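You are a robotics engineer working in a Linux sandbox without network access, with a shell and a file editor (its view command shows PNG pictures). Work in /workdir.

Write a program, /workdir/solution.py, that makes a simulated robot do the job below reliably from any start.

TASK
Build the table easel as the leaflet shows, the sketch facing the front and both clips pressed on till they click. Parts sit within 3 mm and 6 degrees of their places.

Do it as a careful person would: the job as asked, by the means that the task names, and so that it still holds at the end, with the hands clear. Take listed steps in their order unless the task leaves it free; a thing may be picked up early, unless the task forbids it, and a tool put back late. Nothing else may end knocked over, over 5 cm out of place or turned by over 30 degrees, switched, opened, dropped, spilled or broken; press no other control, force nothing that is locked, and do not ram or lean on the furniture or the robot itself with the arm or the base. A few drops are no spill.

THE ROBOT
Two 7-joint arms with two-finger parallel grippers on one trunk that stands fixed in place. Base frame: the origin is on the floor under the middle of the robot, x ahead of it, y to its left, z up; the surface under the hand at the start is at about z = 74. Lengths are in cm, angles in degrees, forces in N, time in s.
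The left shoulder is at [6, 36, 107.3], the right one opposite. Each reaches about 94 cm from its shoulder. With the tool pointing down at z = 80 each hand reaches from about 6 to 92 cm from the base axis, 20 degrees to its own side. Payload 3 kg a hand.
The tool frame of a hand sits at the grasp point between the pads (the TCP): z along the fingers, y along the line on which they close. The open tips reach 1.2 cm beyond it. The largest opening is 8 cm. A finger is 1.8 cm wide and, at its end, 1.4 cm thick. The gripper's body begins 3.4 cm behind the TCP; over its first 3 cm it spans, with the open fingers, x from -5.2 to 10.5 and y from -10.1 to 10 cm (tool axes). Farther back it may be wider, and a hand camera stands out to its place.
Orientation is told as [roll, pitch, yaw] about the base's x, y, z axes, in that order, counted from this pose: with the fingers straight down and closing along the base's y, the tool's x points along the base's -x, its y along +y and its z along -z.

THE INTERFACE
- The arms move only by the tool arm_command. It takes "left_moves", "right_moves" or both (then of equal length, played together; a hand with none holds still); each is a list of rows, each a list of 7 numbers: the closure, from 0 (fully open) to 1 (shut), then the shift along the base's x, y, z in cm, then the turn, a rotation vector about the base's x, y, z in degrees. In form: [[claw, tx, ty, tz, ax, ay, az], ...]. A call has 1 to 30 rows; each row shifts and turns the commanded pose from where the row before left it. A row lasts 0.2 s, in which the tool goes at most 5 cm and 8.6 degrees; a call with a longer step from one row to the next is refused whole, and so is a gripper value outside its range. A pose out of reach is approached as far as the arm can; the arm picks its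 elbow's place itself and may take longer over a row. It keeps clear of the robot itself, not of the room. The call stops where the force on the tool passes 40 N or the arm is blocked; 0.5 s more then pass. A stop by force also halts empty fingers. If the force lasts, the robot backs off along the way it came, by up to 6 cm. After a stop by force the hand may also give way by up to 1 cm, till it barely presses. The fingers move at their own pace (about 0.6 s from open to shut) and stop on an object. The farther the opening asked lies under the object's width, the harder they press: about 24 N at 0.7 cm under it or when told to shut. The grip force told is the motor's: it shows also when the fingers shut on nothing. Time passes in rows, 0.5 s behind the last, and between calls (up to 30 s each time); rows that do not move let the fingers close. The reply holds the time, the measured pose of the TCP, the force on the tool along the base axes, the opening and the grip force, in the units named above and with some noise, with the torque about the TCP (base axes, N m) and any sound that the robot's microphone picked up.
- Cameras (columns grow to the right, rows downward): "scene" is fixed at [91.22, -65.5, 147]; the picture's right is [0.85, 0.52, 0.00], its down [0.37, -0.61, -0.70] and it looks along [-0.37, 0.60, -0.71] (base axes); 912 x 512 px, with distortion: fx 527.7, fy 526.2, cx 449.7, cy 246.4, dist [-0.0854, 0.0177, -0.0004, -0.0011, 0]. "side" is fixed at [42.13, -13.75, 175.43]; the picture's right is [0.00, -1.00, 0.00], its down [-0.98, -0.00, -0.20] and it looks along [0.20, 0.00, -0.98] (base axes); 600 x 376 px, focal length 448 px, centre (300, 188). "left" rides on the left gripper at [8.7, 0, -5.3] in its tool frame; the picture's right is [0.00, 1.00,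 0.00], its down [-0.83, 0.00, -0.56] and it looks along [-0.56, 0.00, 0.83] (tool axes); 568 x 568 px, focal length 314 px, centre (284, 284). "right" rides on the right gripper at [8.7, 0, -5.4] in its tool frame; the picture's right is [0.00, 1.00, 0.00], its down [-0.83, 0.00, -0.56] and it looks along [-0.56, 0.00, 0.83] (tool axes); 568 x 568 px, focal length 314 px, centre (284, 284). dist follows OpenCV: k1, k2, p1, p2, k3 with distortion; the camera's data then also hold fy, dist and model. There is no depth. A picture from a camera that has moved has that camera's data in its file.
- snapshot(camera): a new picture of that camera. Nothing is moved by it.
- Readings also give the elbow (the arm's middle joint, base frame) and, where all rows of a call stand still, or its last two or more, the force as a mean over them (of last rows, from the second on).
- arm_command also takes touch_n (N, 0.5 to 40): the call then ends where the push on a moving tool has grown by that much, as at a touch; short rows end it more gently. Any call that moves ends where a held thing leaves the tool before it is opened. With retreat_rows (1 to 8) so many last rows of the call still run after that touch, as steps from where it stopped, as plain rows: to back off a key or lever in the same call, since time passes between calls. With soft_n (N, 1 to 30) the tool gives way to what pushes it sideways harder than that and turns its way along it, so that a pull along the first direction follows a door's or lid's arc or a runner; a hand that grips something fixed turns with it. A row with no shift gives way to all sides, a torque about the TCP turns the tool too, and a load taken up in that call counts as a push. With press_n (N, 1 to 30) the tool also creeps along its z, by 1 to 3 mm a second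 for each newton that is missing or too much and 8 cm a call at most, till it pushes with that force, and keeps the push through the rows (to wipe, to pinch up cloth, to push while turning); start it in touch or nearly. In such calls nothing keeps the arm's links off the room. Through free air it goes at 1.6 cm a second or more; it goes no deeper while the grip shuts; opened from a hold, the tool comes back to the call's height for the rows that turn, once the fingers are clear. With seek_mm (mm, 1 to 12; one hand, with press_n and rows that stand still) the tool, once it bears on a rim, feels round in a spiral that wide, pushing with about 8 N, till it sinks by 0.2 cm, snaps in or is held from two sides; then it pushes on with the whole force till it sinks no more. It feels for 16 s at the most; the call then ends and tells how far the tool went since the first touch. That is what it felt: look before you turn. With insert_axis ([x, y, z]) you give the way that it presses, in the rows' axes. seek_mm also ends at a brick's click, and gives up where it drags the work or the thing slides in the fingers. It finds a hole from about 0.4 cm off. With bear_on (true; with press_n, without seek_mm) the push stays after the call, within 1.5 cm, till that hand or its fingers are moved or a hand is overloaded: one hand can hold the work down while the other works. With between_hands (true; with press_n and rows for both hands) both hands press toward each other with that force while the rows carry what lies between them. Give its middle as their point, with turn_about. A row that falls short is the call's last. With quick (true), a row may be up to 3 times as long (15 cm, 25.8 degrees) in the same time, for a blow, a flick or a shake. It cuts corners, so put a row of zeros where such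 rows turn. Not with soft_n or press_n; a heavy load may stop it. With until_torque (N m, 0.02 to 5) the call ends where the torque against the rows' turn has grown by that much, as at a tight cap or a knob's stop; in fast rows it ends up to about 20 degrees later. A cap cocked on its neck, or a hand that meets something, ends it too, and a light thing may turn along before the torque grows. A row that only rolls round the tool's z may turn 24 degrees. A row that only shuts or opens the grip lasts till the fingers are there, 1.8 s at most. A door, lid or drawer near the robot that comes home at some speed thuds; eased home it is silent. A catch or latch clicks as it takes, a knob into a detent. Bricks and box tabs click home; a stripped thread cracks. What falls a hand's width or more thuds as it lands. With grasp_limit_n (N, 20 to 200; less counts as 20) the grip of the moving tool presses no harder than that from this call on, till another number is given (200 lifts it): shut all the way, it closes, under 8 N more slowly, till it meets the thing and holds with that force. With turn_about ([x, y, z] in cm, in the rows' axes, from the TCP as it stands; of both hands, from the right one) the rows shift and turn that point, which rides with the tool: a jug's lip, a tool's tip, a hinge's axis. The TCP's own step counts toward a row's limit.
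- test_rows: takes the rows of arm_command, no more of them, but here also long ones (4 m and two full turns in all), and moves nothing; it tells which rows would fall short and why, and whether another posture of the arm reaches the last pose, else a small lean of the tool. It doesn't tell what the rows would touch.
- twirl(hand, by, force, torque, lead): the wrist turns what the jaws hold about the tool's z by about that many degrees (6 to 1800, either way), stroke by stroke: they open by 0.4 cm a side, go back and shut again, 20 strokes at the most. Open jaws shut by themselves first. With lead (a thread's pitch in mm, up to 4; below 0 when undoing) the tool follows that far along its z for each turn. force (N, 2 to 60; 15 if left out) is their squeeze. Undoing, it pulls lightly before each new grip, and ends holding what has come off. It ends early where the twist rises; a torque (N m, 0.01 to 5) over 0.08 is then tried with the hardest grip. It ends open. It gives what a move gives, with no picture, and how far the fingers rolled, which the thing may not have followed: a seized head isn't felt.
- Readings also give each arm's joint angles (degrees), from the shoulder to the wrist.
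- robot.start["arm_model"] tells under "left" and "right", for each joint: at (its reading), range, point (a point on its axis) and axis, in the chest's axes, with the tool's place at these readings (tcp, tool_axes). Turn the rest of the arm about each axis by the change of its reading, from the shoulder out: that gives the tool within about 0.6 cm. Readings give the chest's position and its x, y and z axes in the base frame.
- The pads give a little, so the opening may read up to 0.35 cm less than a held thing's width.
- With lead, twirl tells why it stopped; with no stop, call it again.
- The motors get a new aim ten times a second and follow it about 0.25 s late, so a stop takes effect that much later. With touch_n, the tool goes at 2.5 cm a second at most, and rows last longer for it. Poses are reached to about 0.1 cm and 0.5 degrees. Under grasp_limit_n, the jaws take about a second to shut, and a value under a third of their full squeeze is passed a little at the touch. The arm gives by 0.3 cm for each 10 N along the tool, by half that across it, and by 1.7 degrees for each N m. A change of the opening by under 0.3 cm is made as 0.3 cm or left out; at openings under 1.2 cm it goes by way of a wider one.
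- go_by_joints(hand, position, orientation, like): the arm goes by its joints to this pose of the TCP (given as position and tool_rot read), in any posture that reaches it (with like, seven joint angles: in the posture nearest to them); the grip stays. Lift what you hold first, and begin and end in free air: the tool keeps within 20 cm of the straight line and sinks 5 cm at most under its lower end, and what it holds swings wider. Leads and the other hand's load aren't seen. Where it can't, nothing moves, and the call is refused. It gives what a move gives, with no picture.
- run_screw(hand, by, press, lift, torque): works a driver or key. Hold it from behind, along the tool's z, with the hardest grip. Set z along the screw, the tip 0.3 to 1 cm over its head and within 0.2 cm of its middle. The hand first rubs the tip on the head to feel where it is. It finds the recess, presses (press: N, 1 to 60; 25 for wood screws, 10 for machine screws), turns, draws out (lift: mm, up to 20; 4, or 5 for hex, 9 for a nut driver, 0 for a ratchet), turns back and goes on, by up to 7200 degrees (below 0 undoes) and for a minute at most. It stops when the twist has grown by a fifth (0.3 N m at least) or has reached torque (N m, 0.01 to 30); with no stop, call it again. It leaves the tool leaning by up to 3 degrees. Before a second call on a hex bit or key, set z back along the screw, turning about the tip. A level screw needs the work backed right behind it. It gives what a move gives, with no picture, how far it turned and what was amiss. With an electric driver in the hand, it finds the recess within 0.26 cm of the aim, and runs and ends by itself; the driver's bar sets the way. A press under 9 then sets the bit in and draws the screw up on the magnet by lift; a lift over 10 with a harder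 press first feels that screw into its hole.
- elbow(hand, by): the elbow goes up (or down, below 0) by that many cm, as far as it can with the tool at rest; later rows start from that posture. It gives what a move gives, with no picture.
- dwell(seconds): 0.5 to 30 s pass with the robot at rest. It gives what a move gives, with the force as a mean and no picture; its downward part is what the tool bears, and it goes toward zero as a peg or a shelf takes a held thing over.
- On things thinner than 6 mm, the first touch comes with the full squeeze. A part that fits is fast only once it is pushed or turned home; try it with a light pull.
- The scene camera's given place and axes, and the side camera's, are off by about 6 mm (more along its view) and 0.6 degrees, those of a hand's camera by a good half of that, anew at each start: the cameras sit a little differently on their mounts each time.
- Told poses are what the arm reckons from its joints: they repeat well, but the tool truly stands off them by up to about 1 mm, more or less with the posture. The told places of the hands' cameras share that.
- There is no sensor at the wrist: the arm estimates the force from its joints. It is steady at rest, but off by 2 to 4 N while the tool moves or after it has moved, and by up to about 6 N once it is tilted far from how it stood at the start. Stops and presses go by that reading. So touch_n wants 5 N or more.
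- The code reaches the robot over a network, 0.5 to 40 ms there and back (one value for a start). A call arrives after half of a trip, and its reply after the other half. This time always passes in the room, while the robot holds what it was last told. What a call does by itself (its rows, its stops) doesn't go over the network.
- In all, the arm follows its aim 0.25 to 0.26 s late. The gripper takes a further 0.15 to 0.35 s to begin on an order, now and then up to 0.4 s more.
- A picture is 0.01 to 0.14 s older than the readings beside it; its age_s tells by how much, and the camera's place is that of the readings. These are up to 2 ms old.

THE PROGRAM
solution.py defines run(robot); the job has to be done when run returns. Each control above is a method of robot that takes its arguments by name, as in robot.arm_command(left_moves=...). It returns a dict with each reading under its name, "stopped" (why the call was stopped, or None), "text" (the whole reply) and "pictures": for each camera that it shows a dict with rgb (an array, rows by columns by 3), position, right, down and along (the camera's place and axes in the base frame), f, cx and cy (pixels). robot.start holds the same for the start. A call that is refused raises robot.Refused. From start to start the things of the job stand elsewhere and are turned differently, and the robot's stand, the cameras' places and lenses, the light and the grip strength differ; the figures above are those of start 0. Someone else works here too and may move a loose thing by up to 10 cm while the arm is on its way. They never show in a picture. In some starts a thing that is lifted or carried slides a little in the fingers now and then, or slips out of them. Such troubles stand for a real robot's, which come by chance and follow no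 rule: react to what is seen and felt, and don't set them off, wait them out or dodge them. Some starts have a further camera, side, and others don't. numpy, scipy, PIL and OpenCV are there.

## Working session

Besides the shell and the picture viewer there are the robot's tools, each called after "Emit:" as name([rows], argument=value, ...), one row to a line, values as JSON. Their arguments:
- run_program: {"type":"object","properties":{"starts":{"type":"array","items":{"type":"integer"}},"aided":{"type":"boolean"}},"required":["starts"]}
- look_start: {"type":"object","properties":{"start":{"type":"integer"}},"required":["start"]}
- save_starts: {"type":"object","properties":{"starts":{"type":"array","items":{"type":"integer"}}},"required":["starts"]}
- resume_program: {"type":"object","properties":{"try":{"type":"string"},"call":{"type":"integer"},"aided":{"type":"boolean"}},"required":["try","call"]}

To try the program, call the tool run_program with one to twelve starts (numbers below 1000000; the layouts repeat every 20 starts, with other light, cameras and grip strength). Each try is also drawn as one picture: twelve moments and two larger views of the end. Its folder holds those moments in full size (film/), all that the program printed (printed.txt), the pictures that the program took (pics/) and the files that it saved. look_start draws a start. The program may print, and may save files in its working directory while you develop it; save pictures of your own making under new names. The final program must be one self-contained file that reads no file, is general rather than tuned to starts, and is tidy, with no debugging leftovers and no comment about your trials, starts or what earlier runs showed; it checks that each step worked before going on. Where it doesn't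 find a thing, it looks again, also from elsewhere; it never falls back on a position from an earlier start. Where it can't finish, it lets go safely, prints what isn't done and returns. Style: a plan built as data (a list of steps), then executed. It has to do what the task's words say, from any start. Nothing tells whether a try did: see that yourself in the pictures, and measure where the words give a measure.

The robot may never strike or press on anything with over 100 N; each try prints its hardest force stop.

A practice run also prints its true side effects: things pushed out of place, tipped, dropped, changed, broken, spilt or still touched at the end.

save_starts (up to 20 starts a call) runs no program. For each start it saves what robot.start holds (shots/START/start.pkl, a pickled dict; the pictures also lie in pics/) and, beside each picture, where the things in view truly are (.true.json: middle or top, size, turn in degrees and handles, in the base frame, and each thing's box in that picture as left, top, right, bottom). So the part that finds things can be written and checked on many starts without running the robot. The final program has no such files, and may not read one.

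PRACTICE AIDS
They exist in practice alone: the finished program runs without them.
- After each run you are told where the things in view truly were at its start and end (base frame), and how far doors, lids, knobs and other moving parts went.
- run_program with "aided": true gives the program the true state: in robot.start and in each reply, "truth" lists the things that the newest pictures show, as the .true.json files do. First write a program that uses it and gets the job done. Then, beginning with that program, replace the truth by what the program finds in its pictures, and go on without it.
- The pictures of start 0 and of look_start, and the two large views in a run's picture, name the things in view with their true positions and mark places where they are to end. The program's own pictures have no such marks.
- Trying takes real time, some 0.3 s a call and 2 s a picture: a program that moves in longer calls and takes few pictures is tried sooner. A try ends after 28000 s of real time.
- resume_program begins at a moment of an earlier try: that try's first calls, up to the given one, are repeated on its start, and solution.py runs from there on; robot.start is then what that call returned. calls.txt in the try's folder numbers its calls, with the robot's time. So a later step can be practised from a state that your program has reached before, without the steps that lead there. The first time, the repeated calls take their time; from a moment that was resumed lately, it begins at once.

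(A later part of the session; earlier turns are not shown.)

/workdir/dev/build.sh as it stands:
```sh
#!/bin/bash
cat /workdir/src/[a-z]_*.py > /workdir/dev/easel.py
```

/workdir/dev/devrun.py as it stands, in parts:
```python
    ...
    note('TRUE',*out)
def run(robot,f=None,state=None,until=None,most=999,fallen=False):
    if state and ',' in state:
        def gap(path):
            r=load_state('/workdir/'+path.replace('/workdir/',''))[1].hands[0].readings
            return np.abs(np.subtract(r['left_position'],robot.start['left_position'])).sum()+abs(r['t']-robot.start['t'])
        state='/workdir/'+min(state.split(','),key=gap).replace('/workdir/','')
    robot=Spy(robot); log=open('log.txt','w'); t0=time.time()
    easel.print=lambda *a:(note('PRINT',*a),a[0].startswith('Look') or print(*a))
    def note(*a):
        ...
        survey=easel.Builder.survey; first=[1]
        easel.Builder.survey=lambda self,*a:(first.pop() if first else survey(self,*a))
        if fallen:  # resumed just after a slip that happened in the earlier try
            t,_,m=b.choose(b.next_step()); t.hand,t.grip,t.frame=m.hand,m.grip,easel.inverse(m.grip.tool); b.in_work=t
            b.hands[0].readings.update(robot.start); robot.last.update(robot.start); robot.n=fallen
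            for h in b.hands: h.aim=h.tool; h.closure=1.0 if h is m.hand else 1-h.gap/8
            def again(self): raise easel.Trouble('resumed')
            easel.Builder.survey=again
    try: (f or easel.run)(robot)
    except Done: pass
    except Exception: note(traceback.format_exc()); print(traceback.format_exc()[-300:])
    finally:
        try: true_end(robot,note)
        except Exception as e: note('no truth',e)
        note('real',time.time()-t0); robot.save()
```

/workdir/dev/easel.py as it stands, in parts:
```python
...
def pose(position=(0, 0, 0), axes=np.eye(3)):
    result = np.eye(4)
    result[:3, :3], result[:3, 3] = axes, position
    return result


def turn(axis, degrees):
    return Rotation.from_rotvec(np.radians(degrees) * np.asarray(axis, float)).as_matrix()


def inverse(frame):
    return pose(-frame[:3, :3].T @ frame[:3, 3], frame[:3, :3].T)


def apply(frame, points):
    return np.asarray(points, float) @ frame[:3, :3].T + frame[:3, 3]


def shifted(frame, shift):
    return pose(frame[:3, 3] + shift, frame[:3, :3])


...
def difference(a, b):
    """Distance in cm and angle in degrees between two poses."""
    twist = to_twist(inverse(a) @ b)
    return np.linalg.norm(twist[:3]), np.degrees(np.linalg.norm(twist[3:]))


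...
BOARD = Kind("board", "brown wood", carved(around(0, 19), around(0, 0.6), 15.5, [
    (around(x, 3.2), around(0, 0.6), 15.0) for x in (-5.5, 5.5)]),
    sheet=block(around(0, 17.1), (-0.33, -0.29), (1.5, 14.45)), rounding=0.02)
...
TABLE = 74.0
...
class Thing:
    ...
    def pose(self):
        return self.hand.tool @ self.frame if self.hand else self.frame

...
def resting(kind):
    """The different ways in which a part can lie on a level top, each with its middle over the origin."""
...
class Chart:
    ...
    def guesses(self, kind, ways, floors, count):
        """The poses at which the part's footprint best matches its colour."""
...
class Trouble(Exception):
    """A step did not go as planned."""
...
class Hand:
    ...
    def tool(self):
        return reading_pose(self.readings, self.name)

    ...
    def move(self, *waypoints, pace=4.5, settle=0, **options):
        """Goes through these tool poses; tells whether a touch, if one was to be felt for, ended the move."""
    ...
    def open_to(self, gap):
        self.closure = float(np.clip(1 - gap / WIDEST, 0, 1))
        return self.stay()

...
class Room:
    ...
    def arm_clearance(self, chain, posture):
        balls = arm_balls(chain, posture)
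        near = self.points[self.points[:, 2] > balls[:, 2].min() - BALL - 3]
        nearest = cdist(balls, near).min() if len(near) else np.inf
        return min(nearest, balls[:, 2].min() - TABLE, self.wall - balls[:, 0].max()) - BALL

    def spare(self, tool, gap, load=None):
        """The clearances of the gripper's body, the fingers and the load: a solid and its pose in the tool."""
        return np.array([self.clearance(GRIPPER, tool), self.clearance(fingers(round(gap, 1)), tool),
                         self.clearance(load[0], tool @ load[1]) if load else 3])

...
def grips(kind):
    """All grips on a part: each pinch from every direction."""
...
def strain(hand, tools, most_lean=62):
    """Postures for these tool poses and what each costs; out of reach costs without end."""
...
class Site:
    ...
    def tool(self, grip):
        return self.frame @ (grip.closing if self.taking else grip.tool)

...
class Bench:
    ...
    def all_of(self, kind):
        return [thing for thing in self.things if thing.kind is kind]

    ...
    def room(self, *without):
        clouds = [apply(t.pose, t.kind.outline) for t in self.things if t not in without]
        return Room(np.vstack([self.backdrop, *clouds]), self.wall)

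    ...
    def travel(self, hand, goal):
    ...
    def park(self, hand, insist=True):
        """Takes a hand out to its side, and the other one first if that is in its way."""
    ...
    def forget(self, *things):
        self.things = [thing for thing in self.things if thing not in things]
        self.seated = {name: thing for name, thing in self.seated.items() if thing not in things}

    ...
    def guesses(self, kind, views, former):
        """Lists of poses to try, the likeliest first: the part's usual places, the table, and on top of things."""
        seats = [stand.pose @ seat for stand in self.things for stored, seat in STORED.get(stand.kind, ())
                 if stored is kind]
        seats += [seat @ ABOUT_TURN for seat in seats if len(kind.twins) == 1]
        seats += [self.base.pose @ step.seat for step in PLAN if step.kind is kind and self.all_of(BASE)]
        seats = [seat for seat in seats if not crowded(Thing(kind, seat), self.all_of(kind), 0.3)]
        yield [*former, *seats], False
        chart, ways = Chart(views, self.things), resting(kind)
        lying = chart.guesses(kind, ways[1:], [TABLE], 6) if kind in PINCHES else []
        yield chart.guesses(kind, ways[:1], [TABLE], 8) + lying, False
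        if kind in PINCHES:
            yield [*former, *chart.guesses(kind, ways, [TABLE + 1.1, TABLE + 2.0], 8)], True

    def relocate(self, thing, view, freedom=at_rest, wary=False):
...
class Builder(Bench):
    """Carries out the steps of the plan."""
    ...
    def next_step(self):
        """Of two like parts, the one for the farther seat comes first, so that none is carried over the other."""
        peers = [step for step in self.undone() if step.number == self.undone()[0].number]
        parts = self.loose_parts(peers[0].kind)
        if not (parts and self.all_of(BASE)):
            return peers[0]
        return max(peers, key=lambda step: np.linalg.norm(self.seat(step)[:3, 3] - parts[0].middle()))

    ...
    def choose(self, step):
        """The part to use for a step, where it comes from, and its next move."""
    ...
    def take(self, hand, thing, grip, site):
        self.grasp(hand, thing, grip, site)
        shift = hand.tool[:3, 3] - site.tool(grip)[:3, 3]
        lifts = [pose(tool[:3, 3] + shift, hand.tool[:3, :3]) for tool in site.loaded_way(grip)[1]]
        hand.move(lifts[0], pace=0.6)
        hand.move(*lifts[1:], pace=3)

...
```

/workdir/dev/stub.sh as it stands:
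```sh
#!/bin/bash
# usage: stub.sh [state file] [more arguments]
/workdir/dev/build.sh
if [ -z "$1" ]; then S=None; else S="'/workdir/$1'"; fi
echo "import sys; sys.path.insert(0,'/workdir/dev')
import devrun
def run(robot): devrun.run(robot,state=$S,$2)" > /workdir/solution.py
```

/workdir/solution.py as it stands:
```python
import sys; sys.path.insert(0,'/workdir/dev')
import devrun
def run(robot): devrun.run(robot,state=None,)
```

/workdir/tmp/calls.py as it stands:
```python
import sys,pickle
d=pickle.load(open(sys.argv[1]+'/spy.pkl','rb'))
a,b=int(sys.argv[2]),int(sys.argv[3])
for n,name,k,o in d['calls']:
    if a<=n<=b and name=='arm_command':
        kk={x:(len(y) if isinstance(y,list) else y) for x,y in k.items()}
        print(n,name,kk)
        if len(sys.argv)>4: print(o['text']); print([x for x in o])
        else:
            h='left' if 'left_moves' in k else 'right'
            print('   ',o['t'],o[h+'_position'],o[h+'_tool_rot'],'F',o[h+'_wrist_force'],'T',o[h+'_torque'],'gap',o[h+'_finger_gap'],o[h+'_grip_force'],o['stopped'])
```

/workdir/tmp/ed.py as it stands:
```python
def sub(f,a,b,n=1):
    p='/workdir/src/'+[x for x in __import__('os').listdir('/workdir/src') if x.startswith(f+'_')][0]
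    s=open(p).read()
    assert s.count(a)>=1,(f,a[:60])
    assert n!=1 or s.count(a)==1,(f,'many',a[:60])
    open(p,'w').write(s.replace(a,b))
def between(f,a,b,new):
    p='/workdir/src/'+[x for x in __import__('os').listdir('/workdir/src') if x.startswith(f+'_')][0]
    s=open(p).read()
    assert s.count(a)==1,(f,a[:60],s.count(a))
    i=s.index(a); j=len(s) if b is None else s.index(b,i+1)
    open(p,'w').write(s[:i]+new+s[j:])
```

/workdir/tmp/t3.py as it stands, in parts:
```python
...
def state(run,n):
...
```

View /workdir/runs/042_start76/film.png

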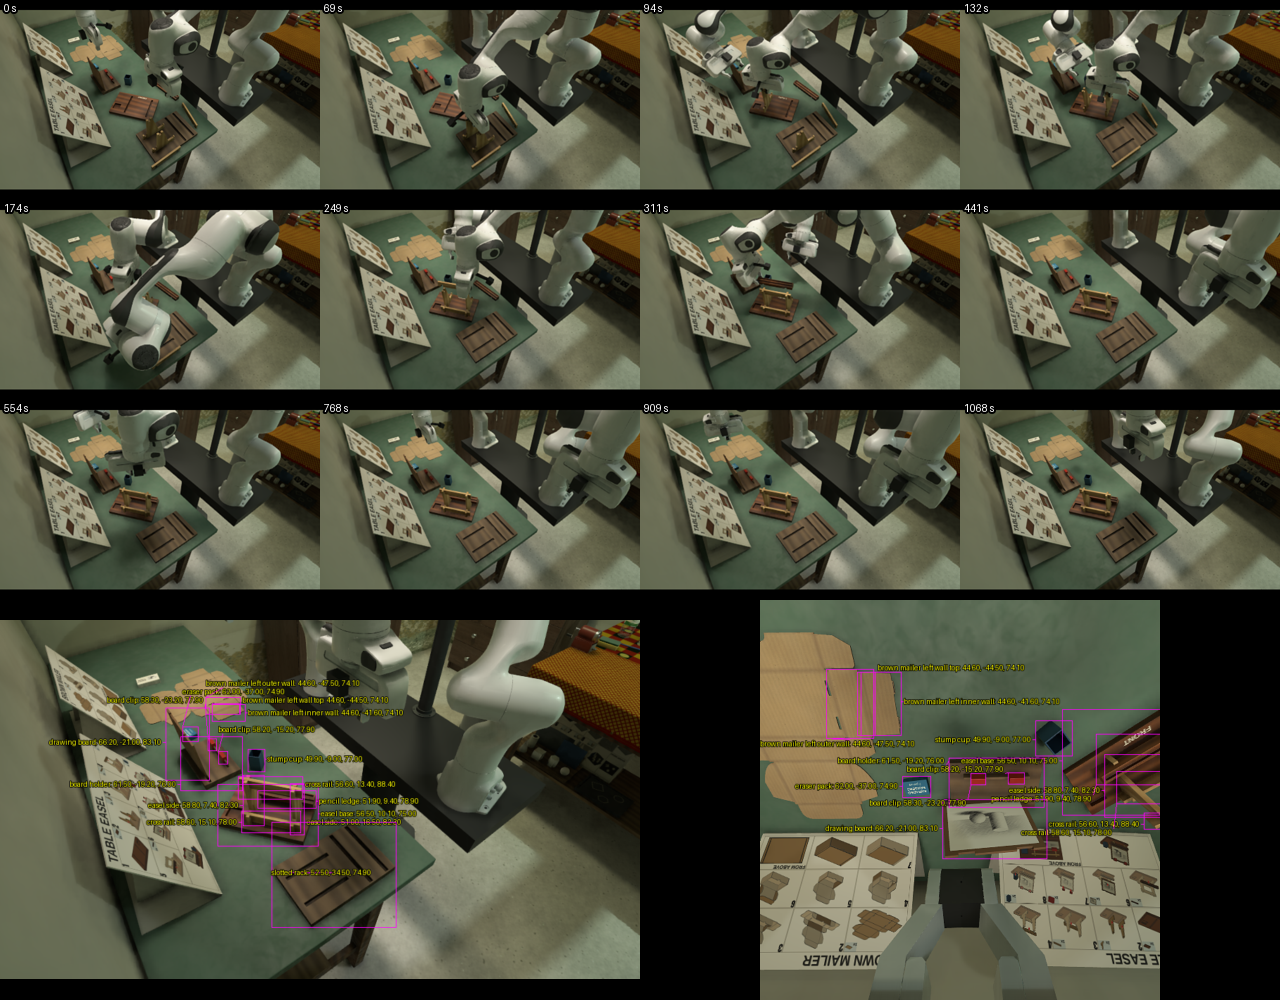

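```bash
cd /workdir; sed -n '/^259 /,/^420 /p' runs/042_start76/log.txt | cut -c1-200 | head -60; python3 tmp/calls.py runs/042_start76 259 300 | cut -c1-200; cat tmp/u3.py; cat tmp/x5.py; cat tmp/t3.py
```

```text
259 336s measure si 0.96/70 si 0.92/226 ra 0.96/141 ra 0.86/151 ba 0.78/413 [0.02 -0.02 -0.04]
259 336s released 0.89 [0.04 0.03 -0.02 -0.15 0.09 0]
259 336s ==== board
259 336s way board put in right [0 0 13.3] 0.6 18.28 [52.7 10.06 79.48] None
264 346s relocate board 0.89 0.91 272 [0 -0.01 0.02] [-0.06 0.06 -0.04]
267 350s relocate board 0.87 0.83 257 [-0.07 0.04 0.01] [0.22 -0.03 -0.08]
269 352s gripped 0.58 35.7 [-1.1 1.7 1.1]
273 356s PRINT Looking again, because stopped in row 4 (right hand): the held thing left the tool; the commanded pose is now the measured one.
273 356s TROUBLE stopped in row 4 (right hand): the held thing left the tool; the commanded pose is now the measured one
306 400s seeking board 3 False 0.44
306 400s seeking board 14 False 0.44
306 400s seeking board 8 True 0.44
306 400s measure si 0.94/264 si 0.89/431 ra 0.92/342 ra 0.95/408 le 0.91/633 ba 0.91/1569 [0.04 0.01 -0.01]
306 400s seeking board 3 False 0.43
306 400s seeking board 14 False 0.43
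306 400s seeking board 8 True 0.43
324 441s seeking board 3 False 0.43
324 441s seeking board 14 False 0.43
324 441s seeking board 8 True 0.43
336 469s seeking board 3 False 0.41
336 469s seeking board 14 False 0.41
336 469s seeking board 8 True 0.41
354 503s seeking board 3 False 0.43
354 503s seeking board 14 False 0.43
354 503s seeking board 8 True 0.43
354 503s   seated left side [-0.01 -0.07 0 -0.14 0.01 0.15]
354 503s   seated right side [-0.01 0.04 -0.02 -0.15 0.09 0.35]
354 503s   seated low rail [0 0.02 -0.02 -0.04 0.07 0.4]
354 503s   seated top rail [0.02 0.01 0.01 -0.34 0.07 0.44]
354 503s   seated ledge [0.08 0.04 -0.04 0.4 -0.14 0.35]
354 503s ==== board
354 503s PRINT Looking again, because the board is not to be seen.
354 503s TROUBLE the board is not to be seen
372 539s seeking board 3 False 0.43
372 539s seeking board 14 False 0.43
372 539s seeking board 8 True 0.43
372 539s measure si 0.92/209 si 0.91/301 ra 0.93/274 ra 0.98/381 le 0.87/439 ba 0.91/1000 [-0.02 -0.02 0.01]
372 539s seeking board 3 False 0.43
372 539s seeking board 14 False 0.43
372 539s seeking board 8 True 0.43
390 576s seeking board 3 False 0.43
390 576s seeking board 14 False 0.43
390 576s seeking board 8 True 0.43
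402 603s seeking board 3 False 0.4
402 603s seeking board 14 False 0.4
402 603s seeking board 8 True 0.4
420 636s seeking board 3 False 0.42
261 arm_command {'left_moves': 28}
    342.9 [36.02, 55.97, 112.94] [0.1, -0.1, 0.1] F [1.0, -0.1, 1.9] T [0.27, -0.14, -0.05] gap 3.89 0.0 None
263 arm_command {'right_moves': 14}
    346.4 [65.5, -19.15, 93.79] [-0.3, 0.1, 91.2] F [-2.1, 1.2, -0.8] T [-0.23, -0.25, 0.01] gap 2.23 0.1 None
265 arm_command {'right_moves': 2}
    347.5 [65.48, -19.11, 91.38] [-0.4, 0.1, 91.2] F [-1.7, 1.2, 0.4] T [-0.13, -0.04, 0.04] gap 2.23 0.1 None
266 arm_command {'right_moves': 9, 'touch_n': 8}
    349.8 [65.52, -19.21, 87.8] [-0.4, 0.1, 91.1] F [-0.9, 2.0, 0.4] T [-0.22, -0.03, 0.05] gap 2.23 0.0 None
268 arm_command {'right_moves': 2}
    350.9 [65.5, -19.06, 87.78] [-0.3, 0.1, 90.6] F [-0.8, 1.7, 1.0] T [-0.23, -0.03, -0.06] gap 2.23 0.0 None
269 arm_command {'right_moves': 1}
    352.2 [65.49, -19.07, 87.78] [-0.3, 0.1, 90.7] F [-1.1, 1.7, 1.1] T [-0.27, 0.03, -0.02] gap 0.58 35.7 None
270 arm_command {'right_moves': 4}
    353.5 [65.45, -19.05, 89.65] [-0.3, 0.1, 90.6] F [0.5, 0.8, -1.2] T [-0.01, 0.11, -0.05] gap 0.58 35.9 None
271 arm_command {'right_moves': 1}
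    354.3 [65.44, -19.13, 91.12] [-0.3, 0.1, 90.6] F [0.2, 0.2, -1.4] T [-0.01, 0.09, -0.02] gap 0.58 35.9 None
273 arm_command {'right_moves': 16}
    355.8 [65.63, -19.63, 103.77] [0.7, 1.9, 90.2] F [-0.5, 1.2, -0.8] T [-0.26, 0.09, 0.06] gap 0.0 25.5 stopped in row 4 (right hand): the held thing left the tool; the commanded pose is now the mea
274 arm_command {'left_moves': 2}
    356.7 [36.05, 55.95, 112.95] [0.1, 0.0, 0.1] F [0.4, 0.3, 1.7] T [0.1, -0.05, 0.06] gap 3.89 0.1 None
275 arm_command {'right_moves': 2}
    357.6 [65.65, -19.6, 103.74] [0.7, 1.9, 90.3] F [-0.1, 1.3, -0.6] T [-0.28, 0.1, 0.07] gap 0.0 25.6 None
276 arm_command {'right_moves': 4, 'touch_n': 15}
    359.8 [65.67, -19.58, 107.7] [0.7, 1.9, 90.2] F [-3.1, 0.9, -1.1] T [-0.19, -0.34, 0.0] gap 0.0 25.9 None
278 arm_command {'right_moves': 15}
    363.4 [67.64, -19.75, 103.27] [-0.2, 30.0, 0.0] F [-1.8, -2.1, 0.4] T [0.04, -0.06, 0.03] gap 0.0 25.5 None
281 arm_command {'right_moves': 14}
    366.8 [62.27, -10.73, 101.61] [0.3, 4.9, -69.9] F [-1.5, 1.4, -1.7] T [-0.11, -0.09, 0.08] gap 0.0 25.1 None
284 arm_command {'right_moves': 11}
    369.7 [53.7, -19.76, 100.62] [0.1, 0.0, 0.0] F [-1.4, 0.9, 0.3] T [-0.17, 0.0, 0.02] gap 0.0 25.6 None
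287 arm_command {'right_moves': 11}
    372.6 [62.22, -28.87, 101.54] [-0.2, 5.0, 70.1] F [-0.4, 1.5, -0.8] T [-0.36, -0.03, 0.13] gap 0.0 25.5 None
290 arm_command {'right_moves': 14}
    376.0 [35.99, -55.98, 113.01] [0.0, -0.2, -0.1] F [-1.4, 1.4, 0.5] T [-0.21, -0.04, 0.11] gap 0.0 25.5 None
291 arm_command {'left_moves': 8}
    378.9 [45.69, 25.91, 110.3] [0.2, 23.9, -0.1] F [-0.7, 0.1, 0.8] T [0.07, -0.4, -0.11] gap 3.89 0.0 None
292 arm_command {'right_moves': 8}
    381.0 [45.68, -25.96, 110.99] [-0.3, 23.9, 0.1] F [-2.5, 0.5, 0.3] T [-0.15, -0.17, 0.18] gap 0.0 26.2 None
295 arm_command {'left_moves': 5}
    383.4 [65.71, 23.72, 110.36] [0.3, 23.8, -0.1] F [0.1, -0.2, 2.0] T [0.21, -0.3, 0.09] gap 3.89 0.1 None
296 arm_command {'right_moves': 5}
    385.2 [65.69, -23.99, 110.87] [0.1, 24.3, 0.1] F [-2.7, 0.9, 0.7] T [-0.23, -0.19, 0.14] gap 0.0 25.3 None
299 arm_command {'left_moves': 11}
    388.1 [56.49, 24.62, 107.71] [0.0, 12.4, -84.8] F [0.9, -0.1, 1.0] T [0.15, -0.03, 0.1] gap 3.89 0.0 None
300 arm_command {'right_moves': 11}
    390.8 [56.59, -24.97, 108.27] [0.2, 12.0, 85.2] F [-0.9, 1.9, 0.4] T [-0.24, 0.03, 0.08] gap 0.0 25.3 None
import sys; sys.path.insert(0,'/workdir/dev')
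from tools import *
ims=[]
class V: pass
for a in sys.argv[2:]:
    r,cs=a.split(':'); d=pickle.load(open('runs/'+r+'/spy.pkl','rb'))
    for p in d['pics']:
        if p['call'] in map(int,cs.split(',')):
            v=V(); v.rgb=cv2.imdecode(p['rgb'],1); im=overlay(v,[],float(sys.argv[1])).copy(); cv2.putText(im,str(p['call']),(4,16),0,.6,(0,255,255),2); ims.append(im)
grid(ims,min(len(ims),max(1,int(1300/ims[0].shape[1]))))
# replays the search for a fallen part: RUN state first last kind
import sys,time; sys.path.insert(0,'/workdir/tmp')
from t3 import *
run,n,a,z=sys.argv[1],*map(int,sys.argv[2:5]); b,view=state('runs/'+run,n)
t,_,m=b.choose(b.next_step()); b.forget(t)
easel.note=lambda *a:print(*map(devrun.fmt,a))
views=[v for v in map(view,range(a,z+1)) if v]
t0=time.time(); print(b.take_stock(views),time.time()-t0)
new=b.things[-1]; vs=sorted(views,key=lambda v:np.linalg.norm(v.camera()[:3,3]-new.middle()))[:4]
grid([overlay(v,[new],1.1) for v in vs[:2]],2)
pickle.dump((new.frame,),open('tmp/found.pkl','wb'))
t0=time.time()
try:
    t,src,m=b.choose(b.next_step()); print(t.middle(),m.action,m.hand.name,m.grip.tool[:3,3],lean(src.tool(m.grip)),time.time()-t0)
except Trouble as e: print(e,time.time()-t0)
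import sys; sys.path.insert(0,'/workdir/dev')
from tools import *
import devrun
def state(run,n):
    _,b=devrun.load_state(f'{run}/state_{n}.pkl')
    d=pickle.load(open(run+'/spy.pkl','rb')); H={h.name:h for h in b.hands}; V={}
    for p in d['pics']:
        p=dict(p); p['rgb']=cv2.imdecode(p['rgb'],1); V[p['call']]=(p,H[p['arm']])
    def view(c):
        for n_,name,k,o in d['calls']:
            if n_<c and name!='snapshot': b.hands[0].readings.update(o)
        if c not in V: return None
        return View(V[c][0],V[c][1])
    return b,view
```

```bash
cd /workdir; python3 tmp/u3.py 0.75 042_start76:279,282,285,288,297,301; cat dev/tools.py | head -60
```

```text
import sys,pickle; sys.path.insert(0,'/workdir/dev')
from easel import *
import easel
class FakeHand:
    def __init__(s,n):
        s.name=n; s.told_mount=pose((8.66,0,-5.37 if n=='left' else -5.41),np.c_[Y,unit(np.array([-.8268,0,-.5625])),unit(np.array([-.5625,0,.8268]))]); s.mount=s.told_mount.copy()
KINDS={'easel base':BASE,'easel side':SIDE,'cross rail':RAIL,'pencil ledge':LEDGE,'drawing board':BOARD,'stump cup':CUP,'board clip':CLIP,'slotted rack':RACK,'board holder':HOLDER}
def truth_things(tr):
    out=[]
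    for t in tr:
        if t['name'] in KINDS:
            k=KINDS[t['name']]; R=turn(Z,t['yaw'])@turn(X,t['tilt'])
            out.append(Thing(k,pose(np.array(t['centre'])-R@k.solid.middle,R)))
    return out
def overlay(view,things,scale=1,gain=1.3,crop=None,fit=None):
    im=np.clip(255*(view.rgb/255.)**(1/gain),0,255).astype(np.uint8)[:,:,::-1]
    im=cv2.resize(im,None,fx=scale,fy=scale,interpolation=cv2.INTER_CUBIC)
    f=fit or Fit([view],{t:loose(t,1,1) for t in things},things) if things else None
    for t in things:
        pts,px,n,e=f.samples(view,t,3.5)
        for p in px:
            q=((p+.5)*scale-.5).round().astype(int); im[q[1],q[0]]=(255,255,0)
            if scale>=2: im[q[1]:q[1]+2,q[0]:q[0]+2]=(255,255,0)
    if crop is not None: im=im[int(crop[1]*scale):int(crop[3]*scale),int(crop[0]*scale):int(crop[2]*scale)]
    return cv2.rotate(im,cv2.ROTATE_180)
def grid(ims,cols,out='/workdir/tmp/a.png'):
    h=max(i.shape[0] for i in ims); w=max(i.shape[1] for i in ims)
    ims=[np.pad(i,((0,h-i.shape[0]),(0,w-i.shape[1]),(0,0))) for i in ims]
    while len(ims)%cols: ims.append(np.zeros_like(ims[0]))
    cv2.imwrite(out,np.vstack([np.hstack(ims[i:i+cols]) for i in range(0,len(ims),cols)]))
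def tw(T): t=to_twist(T); return np.r_[t[:3],np.degrees(t[3:])].round(3)
def yaw_of(T): return round(float(np.degrees(np.arctan2(T[1,0],T[0,0]))),2)
np.set_printoptions(suppress=True,linewidth=200)
def load_spy(path):
    d=pickle.load(open(path+'/spy.pkl','rb')); H={n:FakeHand(n) for n in('left','right')}
    for n in H:
        if len(d['start_pics'])>1: H[n].told_mount=inverse(reading_pose(d['start'],n))@camera_pose(d['start_pics'][n]); H[n].mount=H[n].told_mount.copy()
    V=[]
    for p in d['pics']:
        p=dict(p); p['rgb']=cv2.imdecode(p['rgb'],1); v=View(p,H[p['arm']],p['gap']); v.tag=p['tag']; v.truth=p['truth']; V.append(v)
    return d,H,V
def all_truth(s):
    import json,glob
    out={}
    for f in sorted(glob.glob(f'/workdir/shots/{s}/pics/*.true.json')):
        j=json.load(open(f)); j=j['things'] if isinstance(j,dict) and 'things' in j else j
        for t in j: out[(t['name'],tuple(t['centre']))]=t
    return list(out.values())
```

View /workdir/tmp/a.png

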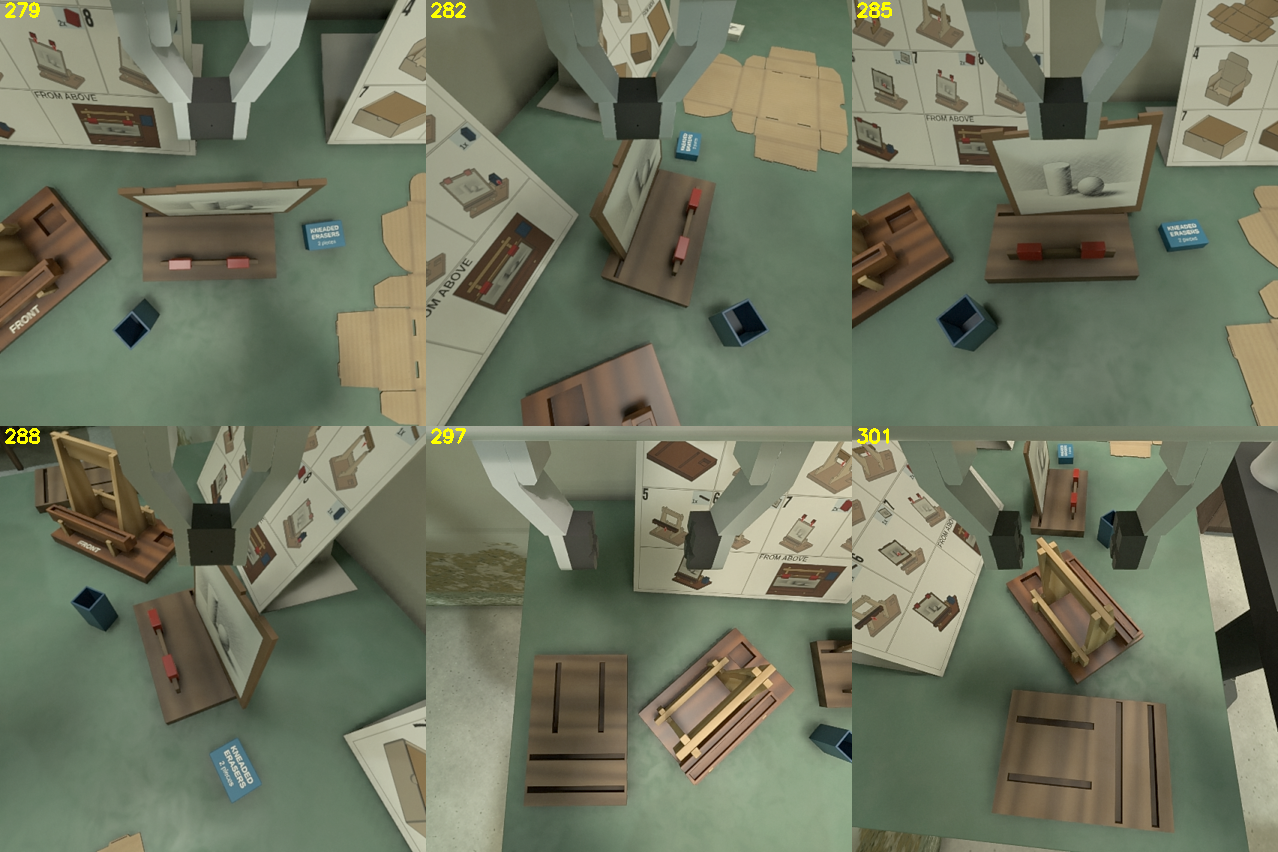

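```bash
cd /workdir; cat > dev/scen.py <<'EOF'
"""Practice set-ups: a part is laid down in an awkward pose, then the program has to go on from there."""
import easel
from easel import *
def lay_board(b,face=1,pick=0):
    note=easel.note
    t,src,m=b.choose(b.next_step()); hand=m.hand
    grip=[g for g in grips(BOARD) if np.allclose(g.tool[:3,3],(0,0,13.3)) and g.tool[2,2]<-0.999 and difference(g.tool,m.grip.tool)[1]<60][0]
    way=[w for w in resting(BOARD) if w[2,1]*face<-0.9][0]
    spots=b.spots(t,way); room=b.room(t); opts=[]
    def raised(F,e): return F@pose((0,0.3*face,0))@pose(axes=turn(X,face*e))@pose((0,-0.3*face,0))
    for s in spots:
        tools=[raised(s.frame,e)@grip.tool for e in (36,60)]
        tools.append(tools[0]@pose(-4*Z))
        p,c=strain(hand,tools,70)
        if np.isfinite(c).all() and all(room.arm_clearance(hand.chain,q)>1 for q in p) and all(room.spare(x,8).min()>0.3 for x in tools):
            opts.append((c.sum(),s.frame))
    opts.sort(key=lambda e:e[0]); note('spots',len(spots),len(opts))
    F=opts[pick*len(opts)//10][1]
    if robotless: return F
    b.park(hand.partner); b.take(hand,t,grip,src)
    b.travel(hand,shifted(raised(F,60)@grip.tool,5*Z))
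    hand.move(shifted(raised(F,60)@grip.tool,0.2*Z),pace=1)
    hand.move(*[shifted(raised(F,e)@grip.tool,0.15*Z) for e in (52,44,36)],pace=1)
    for g in (2,3.5,5,6.5,8): hand.open_to(g)
    hand.move(hand.tool@pose(-4*Z),pace=0.3)
    hand.move(shifted(hand.tool,10*Z),pace=2)
    t.hand,t.frame=None,F; b.in_work=t; b.forget(t)
    raise Trouble('practice set-up')
robotless=False
EOF
python3 - <<'EOF'
import re
s=open('/workdir/dev/devrun.py').read()
s=s.replace("most=999,fallen=False):","most=999,fallen=False,scene=None):")
s=s.replace("    try: (f or easel.run)(robot)","""        if scene:
            import scen
            def setup(self):
                robot.builder=self; getattr(scen,scene[0])(self,*scene[1:])
            easel.Builder.survey=setup
    try: (f or easel.run)(robot)""")
open('/workdir/dev/devrun.py','w').write(s)
EOF
cat > tmp/edit10.py <<'EOF'
import sys; sys.path.insert(0,'/workdir/tmp')
from ed import *
sub('i','''            yield [*former, *chart.guesses(kind, ways, [TABLE + 1.1, TABLE + 2.0], 8)], True
''','''            yield [*former, *seats], True
            yield chart.guesses(kind, ways, [TABLE + 1.1, TABLE + 2.0], 8), True
''')
EOF
python3 tmp/edit10.py; dev/build.sh; python3 tmp/x5.py 042_start76 259 277 306
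python3 - <<'EOF'
import sys; sys.path.insert(0,'/workdir/tmp')
from t3 import *
import scen; scen.robotless=True
easel.note=lambda *a:print(*map(devrun.fmt,a))
for r,n in (('78',253),('77',263),('74',272),('75',273)):
  b,view=state('runs/042_start'+r,n)
  for f in (1,-1):
    try: F=scen.lay_board(b,f); print(r,f,F[:3,3].round(1),F[:3,2].round(2))
    except Exception as e: print(r,f,repr(e))
EOF
```

```text
seeking board 3 False 0.44
seeking board 14 False 0.44
seeking board 3 True 0.82
found board 0.82 [66.24 -21.04 83.06] [0.09 -0.08 0.99]
[] 4.830056428909302
[ 66.23560719 -21.0415543   83.06428218] put in right [ 0.   0.  13.3] 7.089575078018708 0.33687782287597656
spots 11 3
78 1 [ 59.  -33.2  74.3] [-0.38 -0.92  0.  ]
spots 10 2
78 -1 [ 87.5 -37.9  74.3] [-0.71  0.71  0.  ]
spots 53 14
77 1 [ 87.4 -34.4  74.3] [-0.38  0.92  0.  ]
spots 52 12
77 -1 [ 87.4 -34.4  74.3] [-0.38  0.92  0.  ]
spots 2 0
74 1 IndexError('list index out of range')
spots 2 0
74 -1 IndexError('list index out of range')
spots 3 0
75 1 IndexError('list index out of range')
spots 4 0
75 -1 IndexError('list index out of range')
```

```bash
cd /workdir; dev/stub.sh runs/042_start78/state_253.pkl "scene=('lay_board',1),until='left clip',most=5"; cat solution.py; sed -n 250,256p runs/042_start78/calls.txt | cut -c1-100
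```

```text
import sys; sys.path.insert(0,'/workdir/dev')
import devrun
def run(robot): devrun.run(robot,state='/workdir/runs/042_start78/state_253.pkl',scene=('lay_board',1),until='left clip',most=5)
250 322.6 s arm_command
251 323.7 s arm_command
252 323.7 s snapshot
253 323.8 s snapshot
254 324.9 s test_rows
255 331.5 s arm_command
256 333.6 s arm_command
```

Emit:
resume_program(try="042_start78", call=253, aided=true)

```text
start 78: the program ran to its end; ended at 1408 s after 468 calls; force stops 0; side effects: none; picture: runs/043_start78/film.png
truly, at the start (base frame, cm): easel base middle [59.2, 1.6, 75.0], turned -177.0 degrees; easel side middle [65.9, 28.3, 82.1], turned -84.0 degrees; easel side middle [66.7, 20.4, 82.1], turned -84.0 degrees; cross rail middle [56.4, 23.3, 76.2], turned -84.0 degrees; cross rail middle [42.0, 22.1, 75.4], turned 113.0 degrees; pencil ledge middle [40.7, -1.9, 75.1], turned -100.0 degrees; drawing board middle [69.2, -19.9, 82.2], turned -93.0 degrees; stump cup middle [40.1, -29.5, 77.0], turned -37.0 degrees; board clip middle [62.3, -15.5, 77.9], turned -93.0 degrees; board clip middle [61.8, -23.5, 77.9], turned -93.0 degrees; slotted rack middle [61.3, 23.8, 74.9], turned -84.0 degrees; board holder middle [65.2, -19.7, 76.0], turned -93.0 degrees; eraser pack middle [67.0, -47.0, 74.9], turned -83.0 degrees; brown mailer left inner wall middle [49.6, -51.6, 74.1], turned to 0.0 degrees (shut 90.0, open 0.0); brown mailer left wall top middle [49.6, -54.5, 74.1], turned to 0.0 degrees (shut 90.0, open 0.0); brown mailer left back ear middle [58.0, -57.9, 74.1], turned to 0.0 degrees (shut 90.0, open 0.0)
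truly, at the end (base frame, cm): easel base middle [58.9, 5.2, 75.0], turned -165.0 degrees; easel side middle [67.1, 7.4, 82.3], turned -165.0 degrees; easel side middle [55.5, 4.3, 82.3], turned -165.0 degrees; cross rail middle [61.9, 3.8, 88.4], turned -165.0 degrees; cross rail middle [62.6, 1.3, 78.0], turned -165.0 degrees; pencil ledge middle [60.3, 9.7, 78.9], turned -165.0 degrees; drawing board middle [61.4, -10.5, 77.2], turned 76.0 degrees; stump cup middle [40.1, -29.5, 77.0], turned -37.0 degrees; board clip middle [73.2, -10.6, 77.9], turned -87.0 degrees; board clip middle [73.6, -18.5, 77.9], turned -87.0 degrees; brown mailer left front ear middle [40.9, -58.5, 74.1], turned to -0.0 degrees (shut 90.0, open 0.0); brown mailer left wall top middle [49.3, -55.0, 74.1], turned to 0.0 degrees (shut 90.0, open 0.0); brown mailer left outer wall middle [49.4, -58.0, 74.1], turned to 0.0 degrees (shut 90.0, open 0.0); brown mailer left inner wall middle [49.3, -52.1, 74.1], turned to 0.0 degrees (shut 90.0, open 0.0); brown mailer front wall middle [41.0, -70.1, 74.1], turned to 0.0 degrees (shut 90.0, open 0.0); brown mailer middle [49.5, -70.0, 74.1], turned -89.0 degrees
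truly, parts that move: brown mailer left inner wall turns from 90 (shut) to 0 (open) degrees: 0 at the start, 0 to 0 on the way, 0 at the end; brown mailer left wall top turns from 90 (shut) to 0 (open) degrees: 0 at the start, 0 to 0 on the way, 0 at the end; brown mailer left back ear turns from 90 (shut) to 0 (open) degrees: 0 at the start, 0 to 0 on the way, 0 at the end; brown mailer left outer wall turns from 90 (shut) to 0 (open) degrees: -0 at the start, -0 to -0 on the way, 0 at the end; brown mailer left lid wing turns from 90 (shut) to 0 (open) degrees: 0 at the start, 0 to 0 on the way, 0 at the end; brown mailer left front ear turns from 90 (shut) to 0 (open) degrees: -0 at the start, -0 to -0 on the way, -0 at the end; brown mailer front wall turns from 90 (shut) to 0 (open) degrees: 0 at the start, 0 to 0 on the way, 0 at the end
```

```bash
cd /workdir; grep -v seated runs/043_start78/log.txt | cut -c1-200 | head -90
```

```text
253 324s spots 11 3
259 338s relocate board 0.98 1 243 [0.08 -0.01 0] [-0.15 0.02 -0.04]
262 342s relocate board 0.97 0.91 261 [0.03 -0.05 0.04] [-0.1 -0.01 0]
264 344s gripped 0.59 22.2 [0.5 0.7 1.3]
277 364s PRINT Looking again, because practice set-up.
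277 364s TROUBLE practice set-up
309 404s seeking board 3 False 0.02
309 404s seeking board 14 False 0.97
309 404s found board 0.97 [55.91 -40.18 74.2] [0 -1 0]
309 404s measure si 0.90/524 si 0.93/506 ra 0.93/648 ra 0.96/874 le 0.88/690 ba 0.90/1393 [0 0 0]
309 404s ==== board
309 404s way board drag right [0 -2 7.69] 0 0 [58.53 -35.52 74.22] None
314 420s relocate board 0.99 0.97 430 [-0.12 -0.15 0.08] [-0.19 -0.06 -0.05]
320 428s relocate board 0.99 1 436 [0.23 0.95 -0.02] [-0.13 -0.17 -0.63]
320 428s ==== board
320 428s way board hand over right [-8.3 -1.1 16.05] 2.4 30.09 [68.33 -10.4 93.16] [8.3 0 13.3]
323 441s relocate board 0.97 0.98 391 [0.05 0.03 -0.02] [0.01 0.04 0.06]
326 444s relocate board 0.88 0.83 178 [-0.07 -0.02 0.01] [0.09 0.02 0.34]
329 447s gripped 2.39 21.9 [2.1 0.2 0.6]
333 452s PRINT Looking again, because stopped in row 14 (right hand): the held thing left the tool; the commanded pose is now the measured one.
333 452s TROUBLE stopped in row 14 (right hand): the held thing left the tool; the commanded pose is now the measured one
363 493s seeking board 3 False 0.04
363 493s seeking board 14 False 0.31
363 493s seeking board 3 True 0.31
363 493s seeking board 8 True 0.32
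363 493s measure si 0.15/711 si 0.29/728 ra 0.13/887 ra 0.11/1279 le 0.22/1204 ba 0.20/1785 [-0.03 0.1 -0.07]
363 493s doubt holder 0.06 1482
363 493s seeking holder 1 False 0.02
363 493s seeking holder 8 False 0.51
363 493s reconsider holder 0.01 0.51
363 493s moved [76.69 -14.42 76] [0.01 0 1]
363 493s doubt clip 0.01 142
363 493s seeking clip 3 False 0.72
363 493s reconsider clip 0 0.72
363 493s moved [73.65 -18.59 77.94] [0.01 0 1]
363 493s doubt clip 0 121
363 493s seeking clip 2 False 0.71
363 493s reconsider clip 0 0.71
363 493s moved [73.28 -10.6 77.82] [0.01 -0.01 1]
363 493s seeking base 0 False 0
363 493s seeking base 8 False 0.3
363 493s seeking side 4 False 0.03
363 493s seeking side 14 False 0.26
363 493s seeking side 4 True 0.26
363 493s seeking side 8 True 0.26
363 493s seeking side 4 False 0.03
363 493s seeking side 14 False 0.26
363 493s seeking side 4 True 0.26
363 493s seeking side 8 True 0.26
363 493s seeking board 2 False 0.06
363 493s seeking board 14 False 0.21
363 493s seeking board 2 True 0.21
363 493s seeking board 8 True 0.31
363 493s seeking ledge 0 False 0
363 493s seeking ledge 14 False 0.27
363 493s seeking ledge 0 True 0.27
363 493s seeking ledge 8 True 0.33
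363 493s seeking rail 2 False 0.04
363 493s seeking rail 14 False 0.26
363 493s seeking rail 2 True 0.26
363 493s seeking rail 8 True 0.56
363 493s found rail 0.56 [62.67 1.3 77.9] [0 -0.01 1]
363 493s seeking rail 2 False 0.04
363 493s seeking rail 14 False 0.26
363 493s seeking rail 2 True 0.26
363 493s seeking rail 8 True 0.37
395 562s seeking base 0 False 0
395 562s seeking base 8 False 0.37
395 562s seeking side 4 False 0.02
395 562s seeking side 14 False 0.27
395 562s seeking side 4 True 0.27
395 562s seeking side 8 True 0.31
395 562s seeking side 4 False 0.02
395 562s seeking side 14 False 0.27
395 562s seeking side 4 True 0.27
395 562s seeking side 8 True 0.31
395 562s seeking board 2 False 0.07
395 562s seeking board 14 False 0.11
395 562s seeking board 2 True 0.11
395 562s seeking board 8 True 0.21
395 562s seeking ledge 0 False 0
395 562s seeking ledge 14 False 0.28
395 562s seeking ledge 0 True 0.28
395 562s seeking ledge 8 True 0.39
395 562s seeking rail 2 False 0.02
395 562s seeking rail 14 False 0.26
395 562s seeking rail 2 True 0.26
395 562s seeking rail 8 True 0.34
407 609s seeking base 0 False 0
407 609s seeking base 8 False 0.39
```

View /workdir/runs/043_start78/film.png

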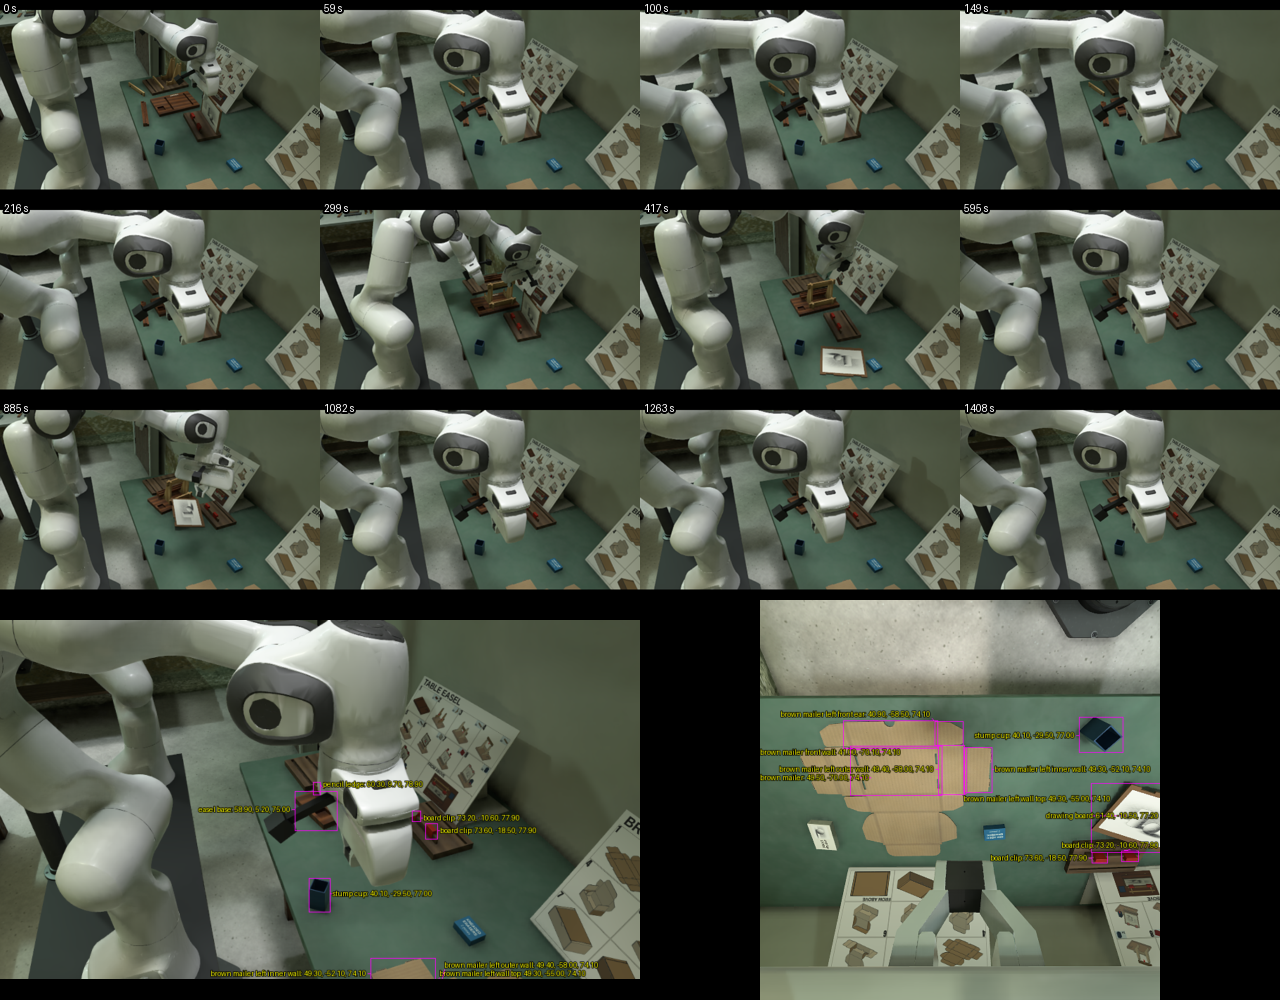

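```bash
cd /workdir; python3 tmp/calls.py runs/043_start78 326 334 | cut -c1-220; sed -n 325,335p runs/043_start78/calls.txt; cat dev/spy.py; ls runs/043_start78
```

```text
327 arm_command {'right_moves': 2}
    444.9 [59.98, -52.59, 75.26] [-0.1, -0.1, 66.4] F [1.7, 0.4, 0.7] T [0.05, 0.1, -0.02] gap 4.0 0.1 None
328 arm_command {'right_moves': 1}
    446.1 [59.98, -52.58, 75.26] [-0.1, -0.1, 66.4] F [1.5, 0.6, 0.7] T [0.06, 0.09, -0.02] gap 2.5 0.1 None
329 arm_command {'right_moves': 1}
    447.0 [59.98, -52.58, 75.25] [-0.2, -0.1, 66.4] F [2.1, 0.2, 0.6] T [-0.01, 0.01, -0.03] gap 2.39 21.9 None
330 arm_command {'right_moves': 3}
    448.1 [59.96, -52.6, 77.07] [-0.1, -0.1, 66.4] F [0.8, 0.3, -0.9] T [-0.09, 0.02, 0.02] gap 2.39 22.2 None
331 arm_command {'right_moves': 1}
    449.0 [59.97, -52.57, 78.62] [-0.2, -0.1, 66.4] F [2.8, -0.1, 1.5] T [0.13, 0.25, -0.11] gap 2.39 21.9 None
333 arm_command {'right_moves': 21}
    452.4 [60.93, -17.22, 89.66] [19.0, -15.7, -6.6] F [0.0, 0.5, 0.6] T [-0.09, -0.19, -0.01] gap 0.0 17.5 stopped in row 14 (right hand): the held thing left the tool; the commanded pose is now the measured one
334 arm_command {'left_moves': 2}
    453.3 [36.05, 56.03, 112.99] [-0.2, 0.1, -0.3] F [-0.6, 0.6, 0.0] T [-0.14, -0.1, 0.09] gap 3.89 0.0 None
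325 443.9 s arm_command
326 443.9 s snapshot
327 444.9 s arm_command
328 446.1 s arm_command
329 447.0 s arm_command
330 448.1 s arm_command
331 449.0 s arm_command
332 449.1 s test_rows
333 452.4 s arm_command
334 453.3 s arm_command
335 454.2 s arm_command
"""Development only: wraps the robot, logs calls and keeps pictures."""
import pickle, numpy as np, time, cv2
class Spy:
    def __init__(s,robot,quiet=False):
        s._r=robot; s.start=robot.start; s.Refused=robot.Refused; s.log=[]; s.n=0; s.last=dict(robot.start); s.tag=''; s.quiet=quiet; s.calls=[]
    def __getattr__(s,name):
        f=getattr(s._r,name)
        def g(**k):
            s.n+=1
            o=f(**k)
            if name=='snapshot':
                p=dict(o['pictures'][k['camera']]); p['rgb']=cv2.imencode('.png',np.asarray(p['rgb']))[1]
                a=k['camera']; p.update(arm=a,tag=f'{s.n} {s.tag}',truth=o.get('truth'),gap=s.last.get(a+'_finger_gap'),call=s.n); s.log.append(p)
            else:
                s.last.update(o)
            s.calls.append((s.n,name,k,{a:b for a,b in o.items() if a!='pictures'}))
            return o
        return g
    def save(s):
        pickle.dump(dict(start={k:v for k,v in s.start.items() if k!='pictures'},start_pics={h:{k:v for k,v in s.start['pictures'][h].items() if k!='rgb'} for h in s.start['pictures']},pics=s.log,calls=s.calls),open('spy.pkl','wb'))
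calls.txt
film
film.png
log.txt
pics
printed.txt
solution.py
spy.pkl
state_309.pkl
state_320.pkl
state_439.pkl
state_533.pkl
state_627.pkl
```

```bash
cd /workdir; cat >> dev/scen.py <<'EOF'
def hoist_test(b):
    note=easel.note; hand=b.hands[1]; robot=hand.robot
    hand.readings.update(robot.start); hand.aim=hand.tool; hand.closure=1.0
    t=b.all_of(BOARD)[0]; F=t.pose; T0=hand.tool
    def tell(tag):
        for cam in ('right','scene'):
            o=robot._r.snapshot(camera=cam); tr=o.get('truth') or []
            tr=tr['things'] if isinstance(tr,dict) else tr
            x=[x for x in tr if x['name']=='drawing board']
            if x: note(tag,hand.gap,hand.tool[:3,3],{k:v for k,v in x[0].items() if k in('centre','yaw','tilt')}); break
    tell('start')
    for dz in (1,2,3):
        hand.move(shifted(T0,dz*Z),pace=0.5,settle=2); tell(f'lift {dz}')
    pin=apply(inverse(F)@T0,(0,0,1.0)); pin[2]=15.33
    off=T0[:3,3]-apply(F,pin)
    for e in (20,35,50,65,80,90):
        G=F@pose((0,0.3,0))@pose(axes=turn(X,e))@pose((0,-0.3,0))
        hand.move(pose(apply(G,pin)+off,T0[:3,:3]),pace=0.8,settle=1); tell(f'arc {e}')
    hand.move(shifted(hand.tool,4*Z),pace=1,settle=2); tell('hang')
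    T1=hand.tool
    for a in (10,19,30,45,0,-19,0):
        hand.move(T1@pose((0,0,1),turn(Y,a))@pose(-Z),settle=3); tell(f'tilt {a}')
    hand.move(shifted(T1,(-10,0,0)),shifted(T1,(-10,10,0)),T1,settle=1); tell('moved')
    import devrun; raise devrun.Done
EOF
dev/stub.sh runs/043_start78/state_320.pkl "scene=('hoist_test',)"
```

```text
(no output)
```

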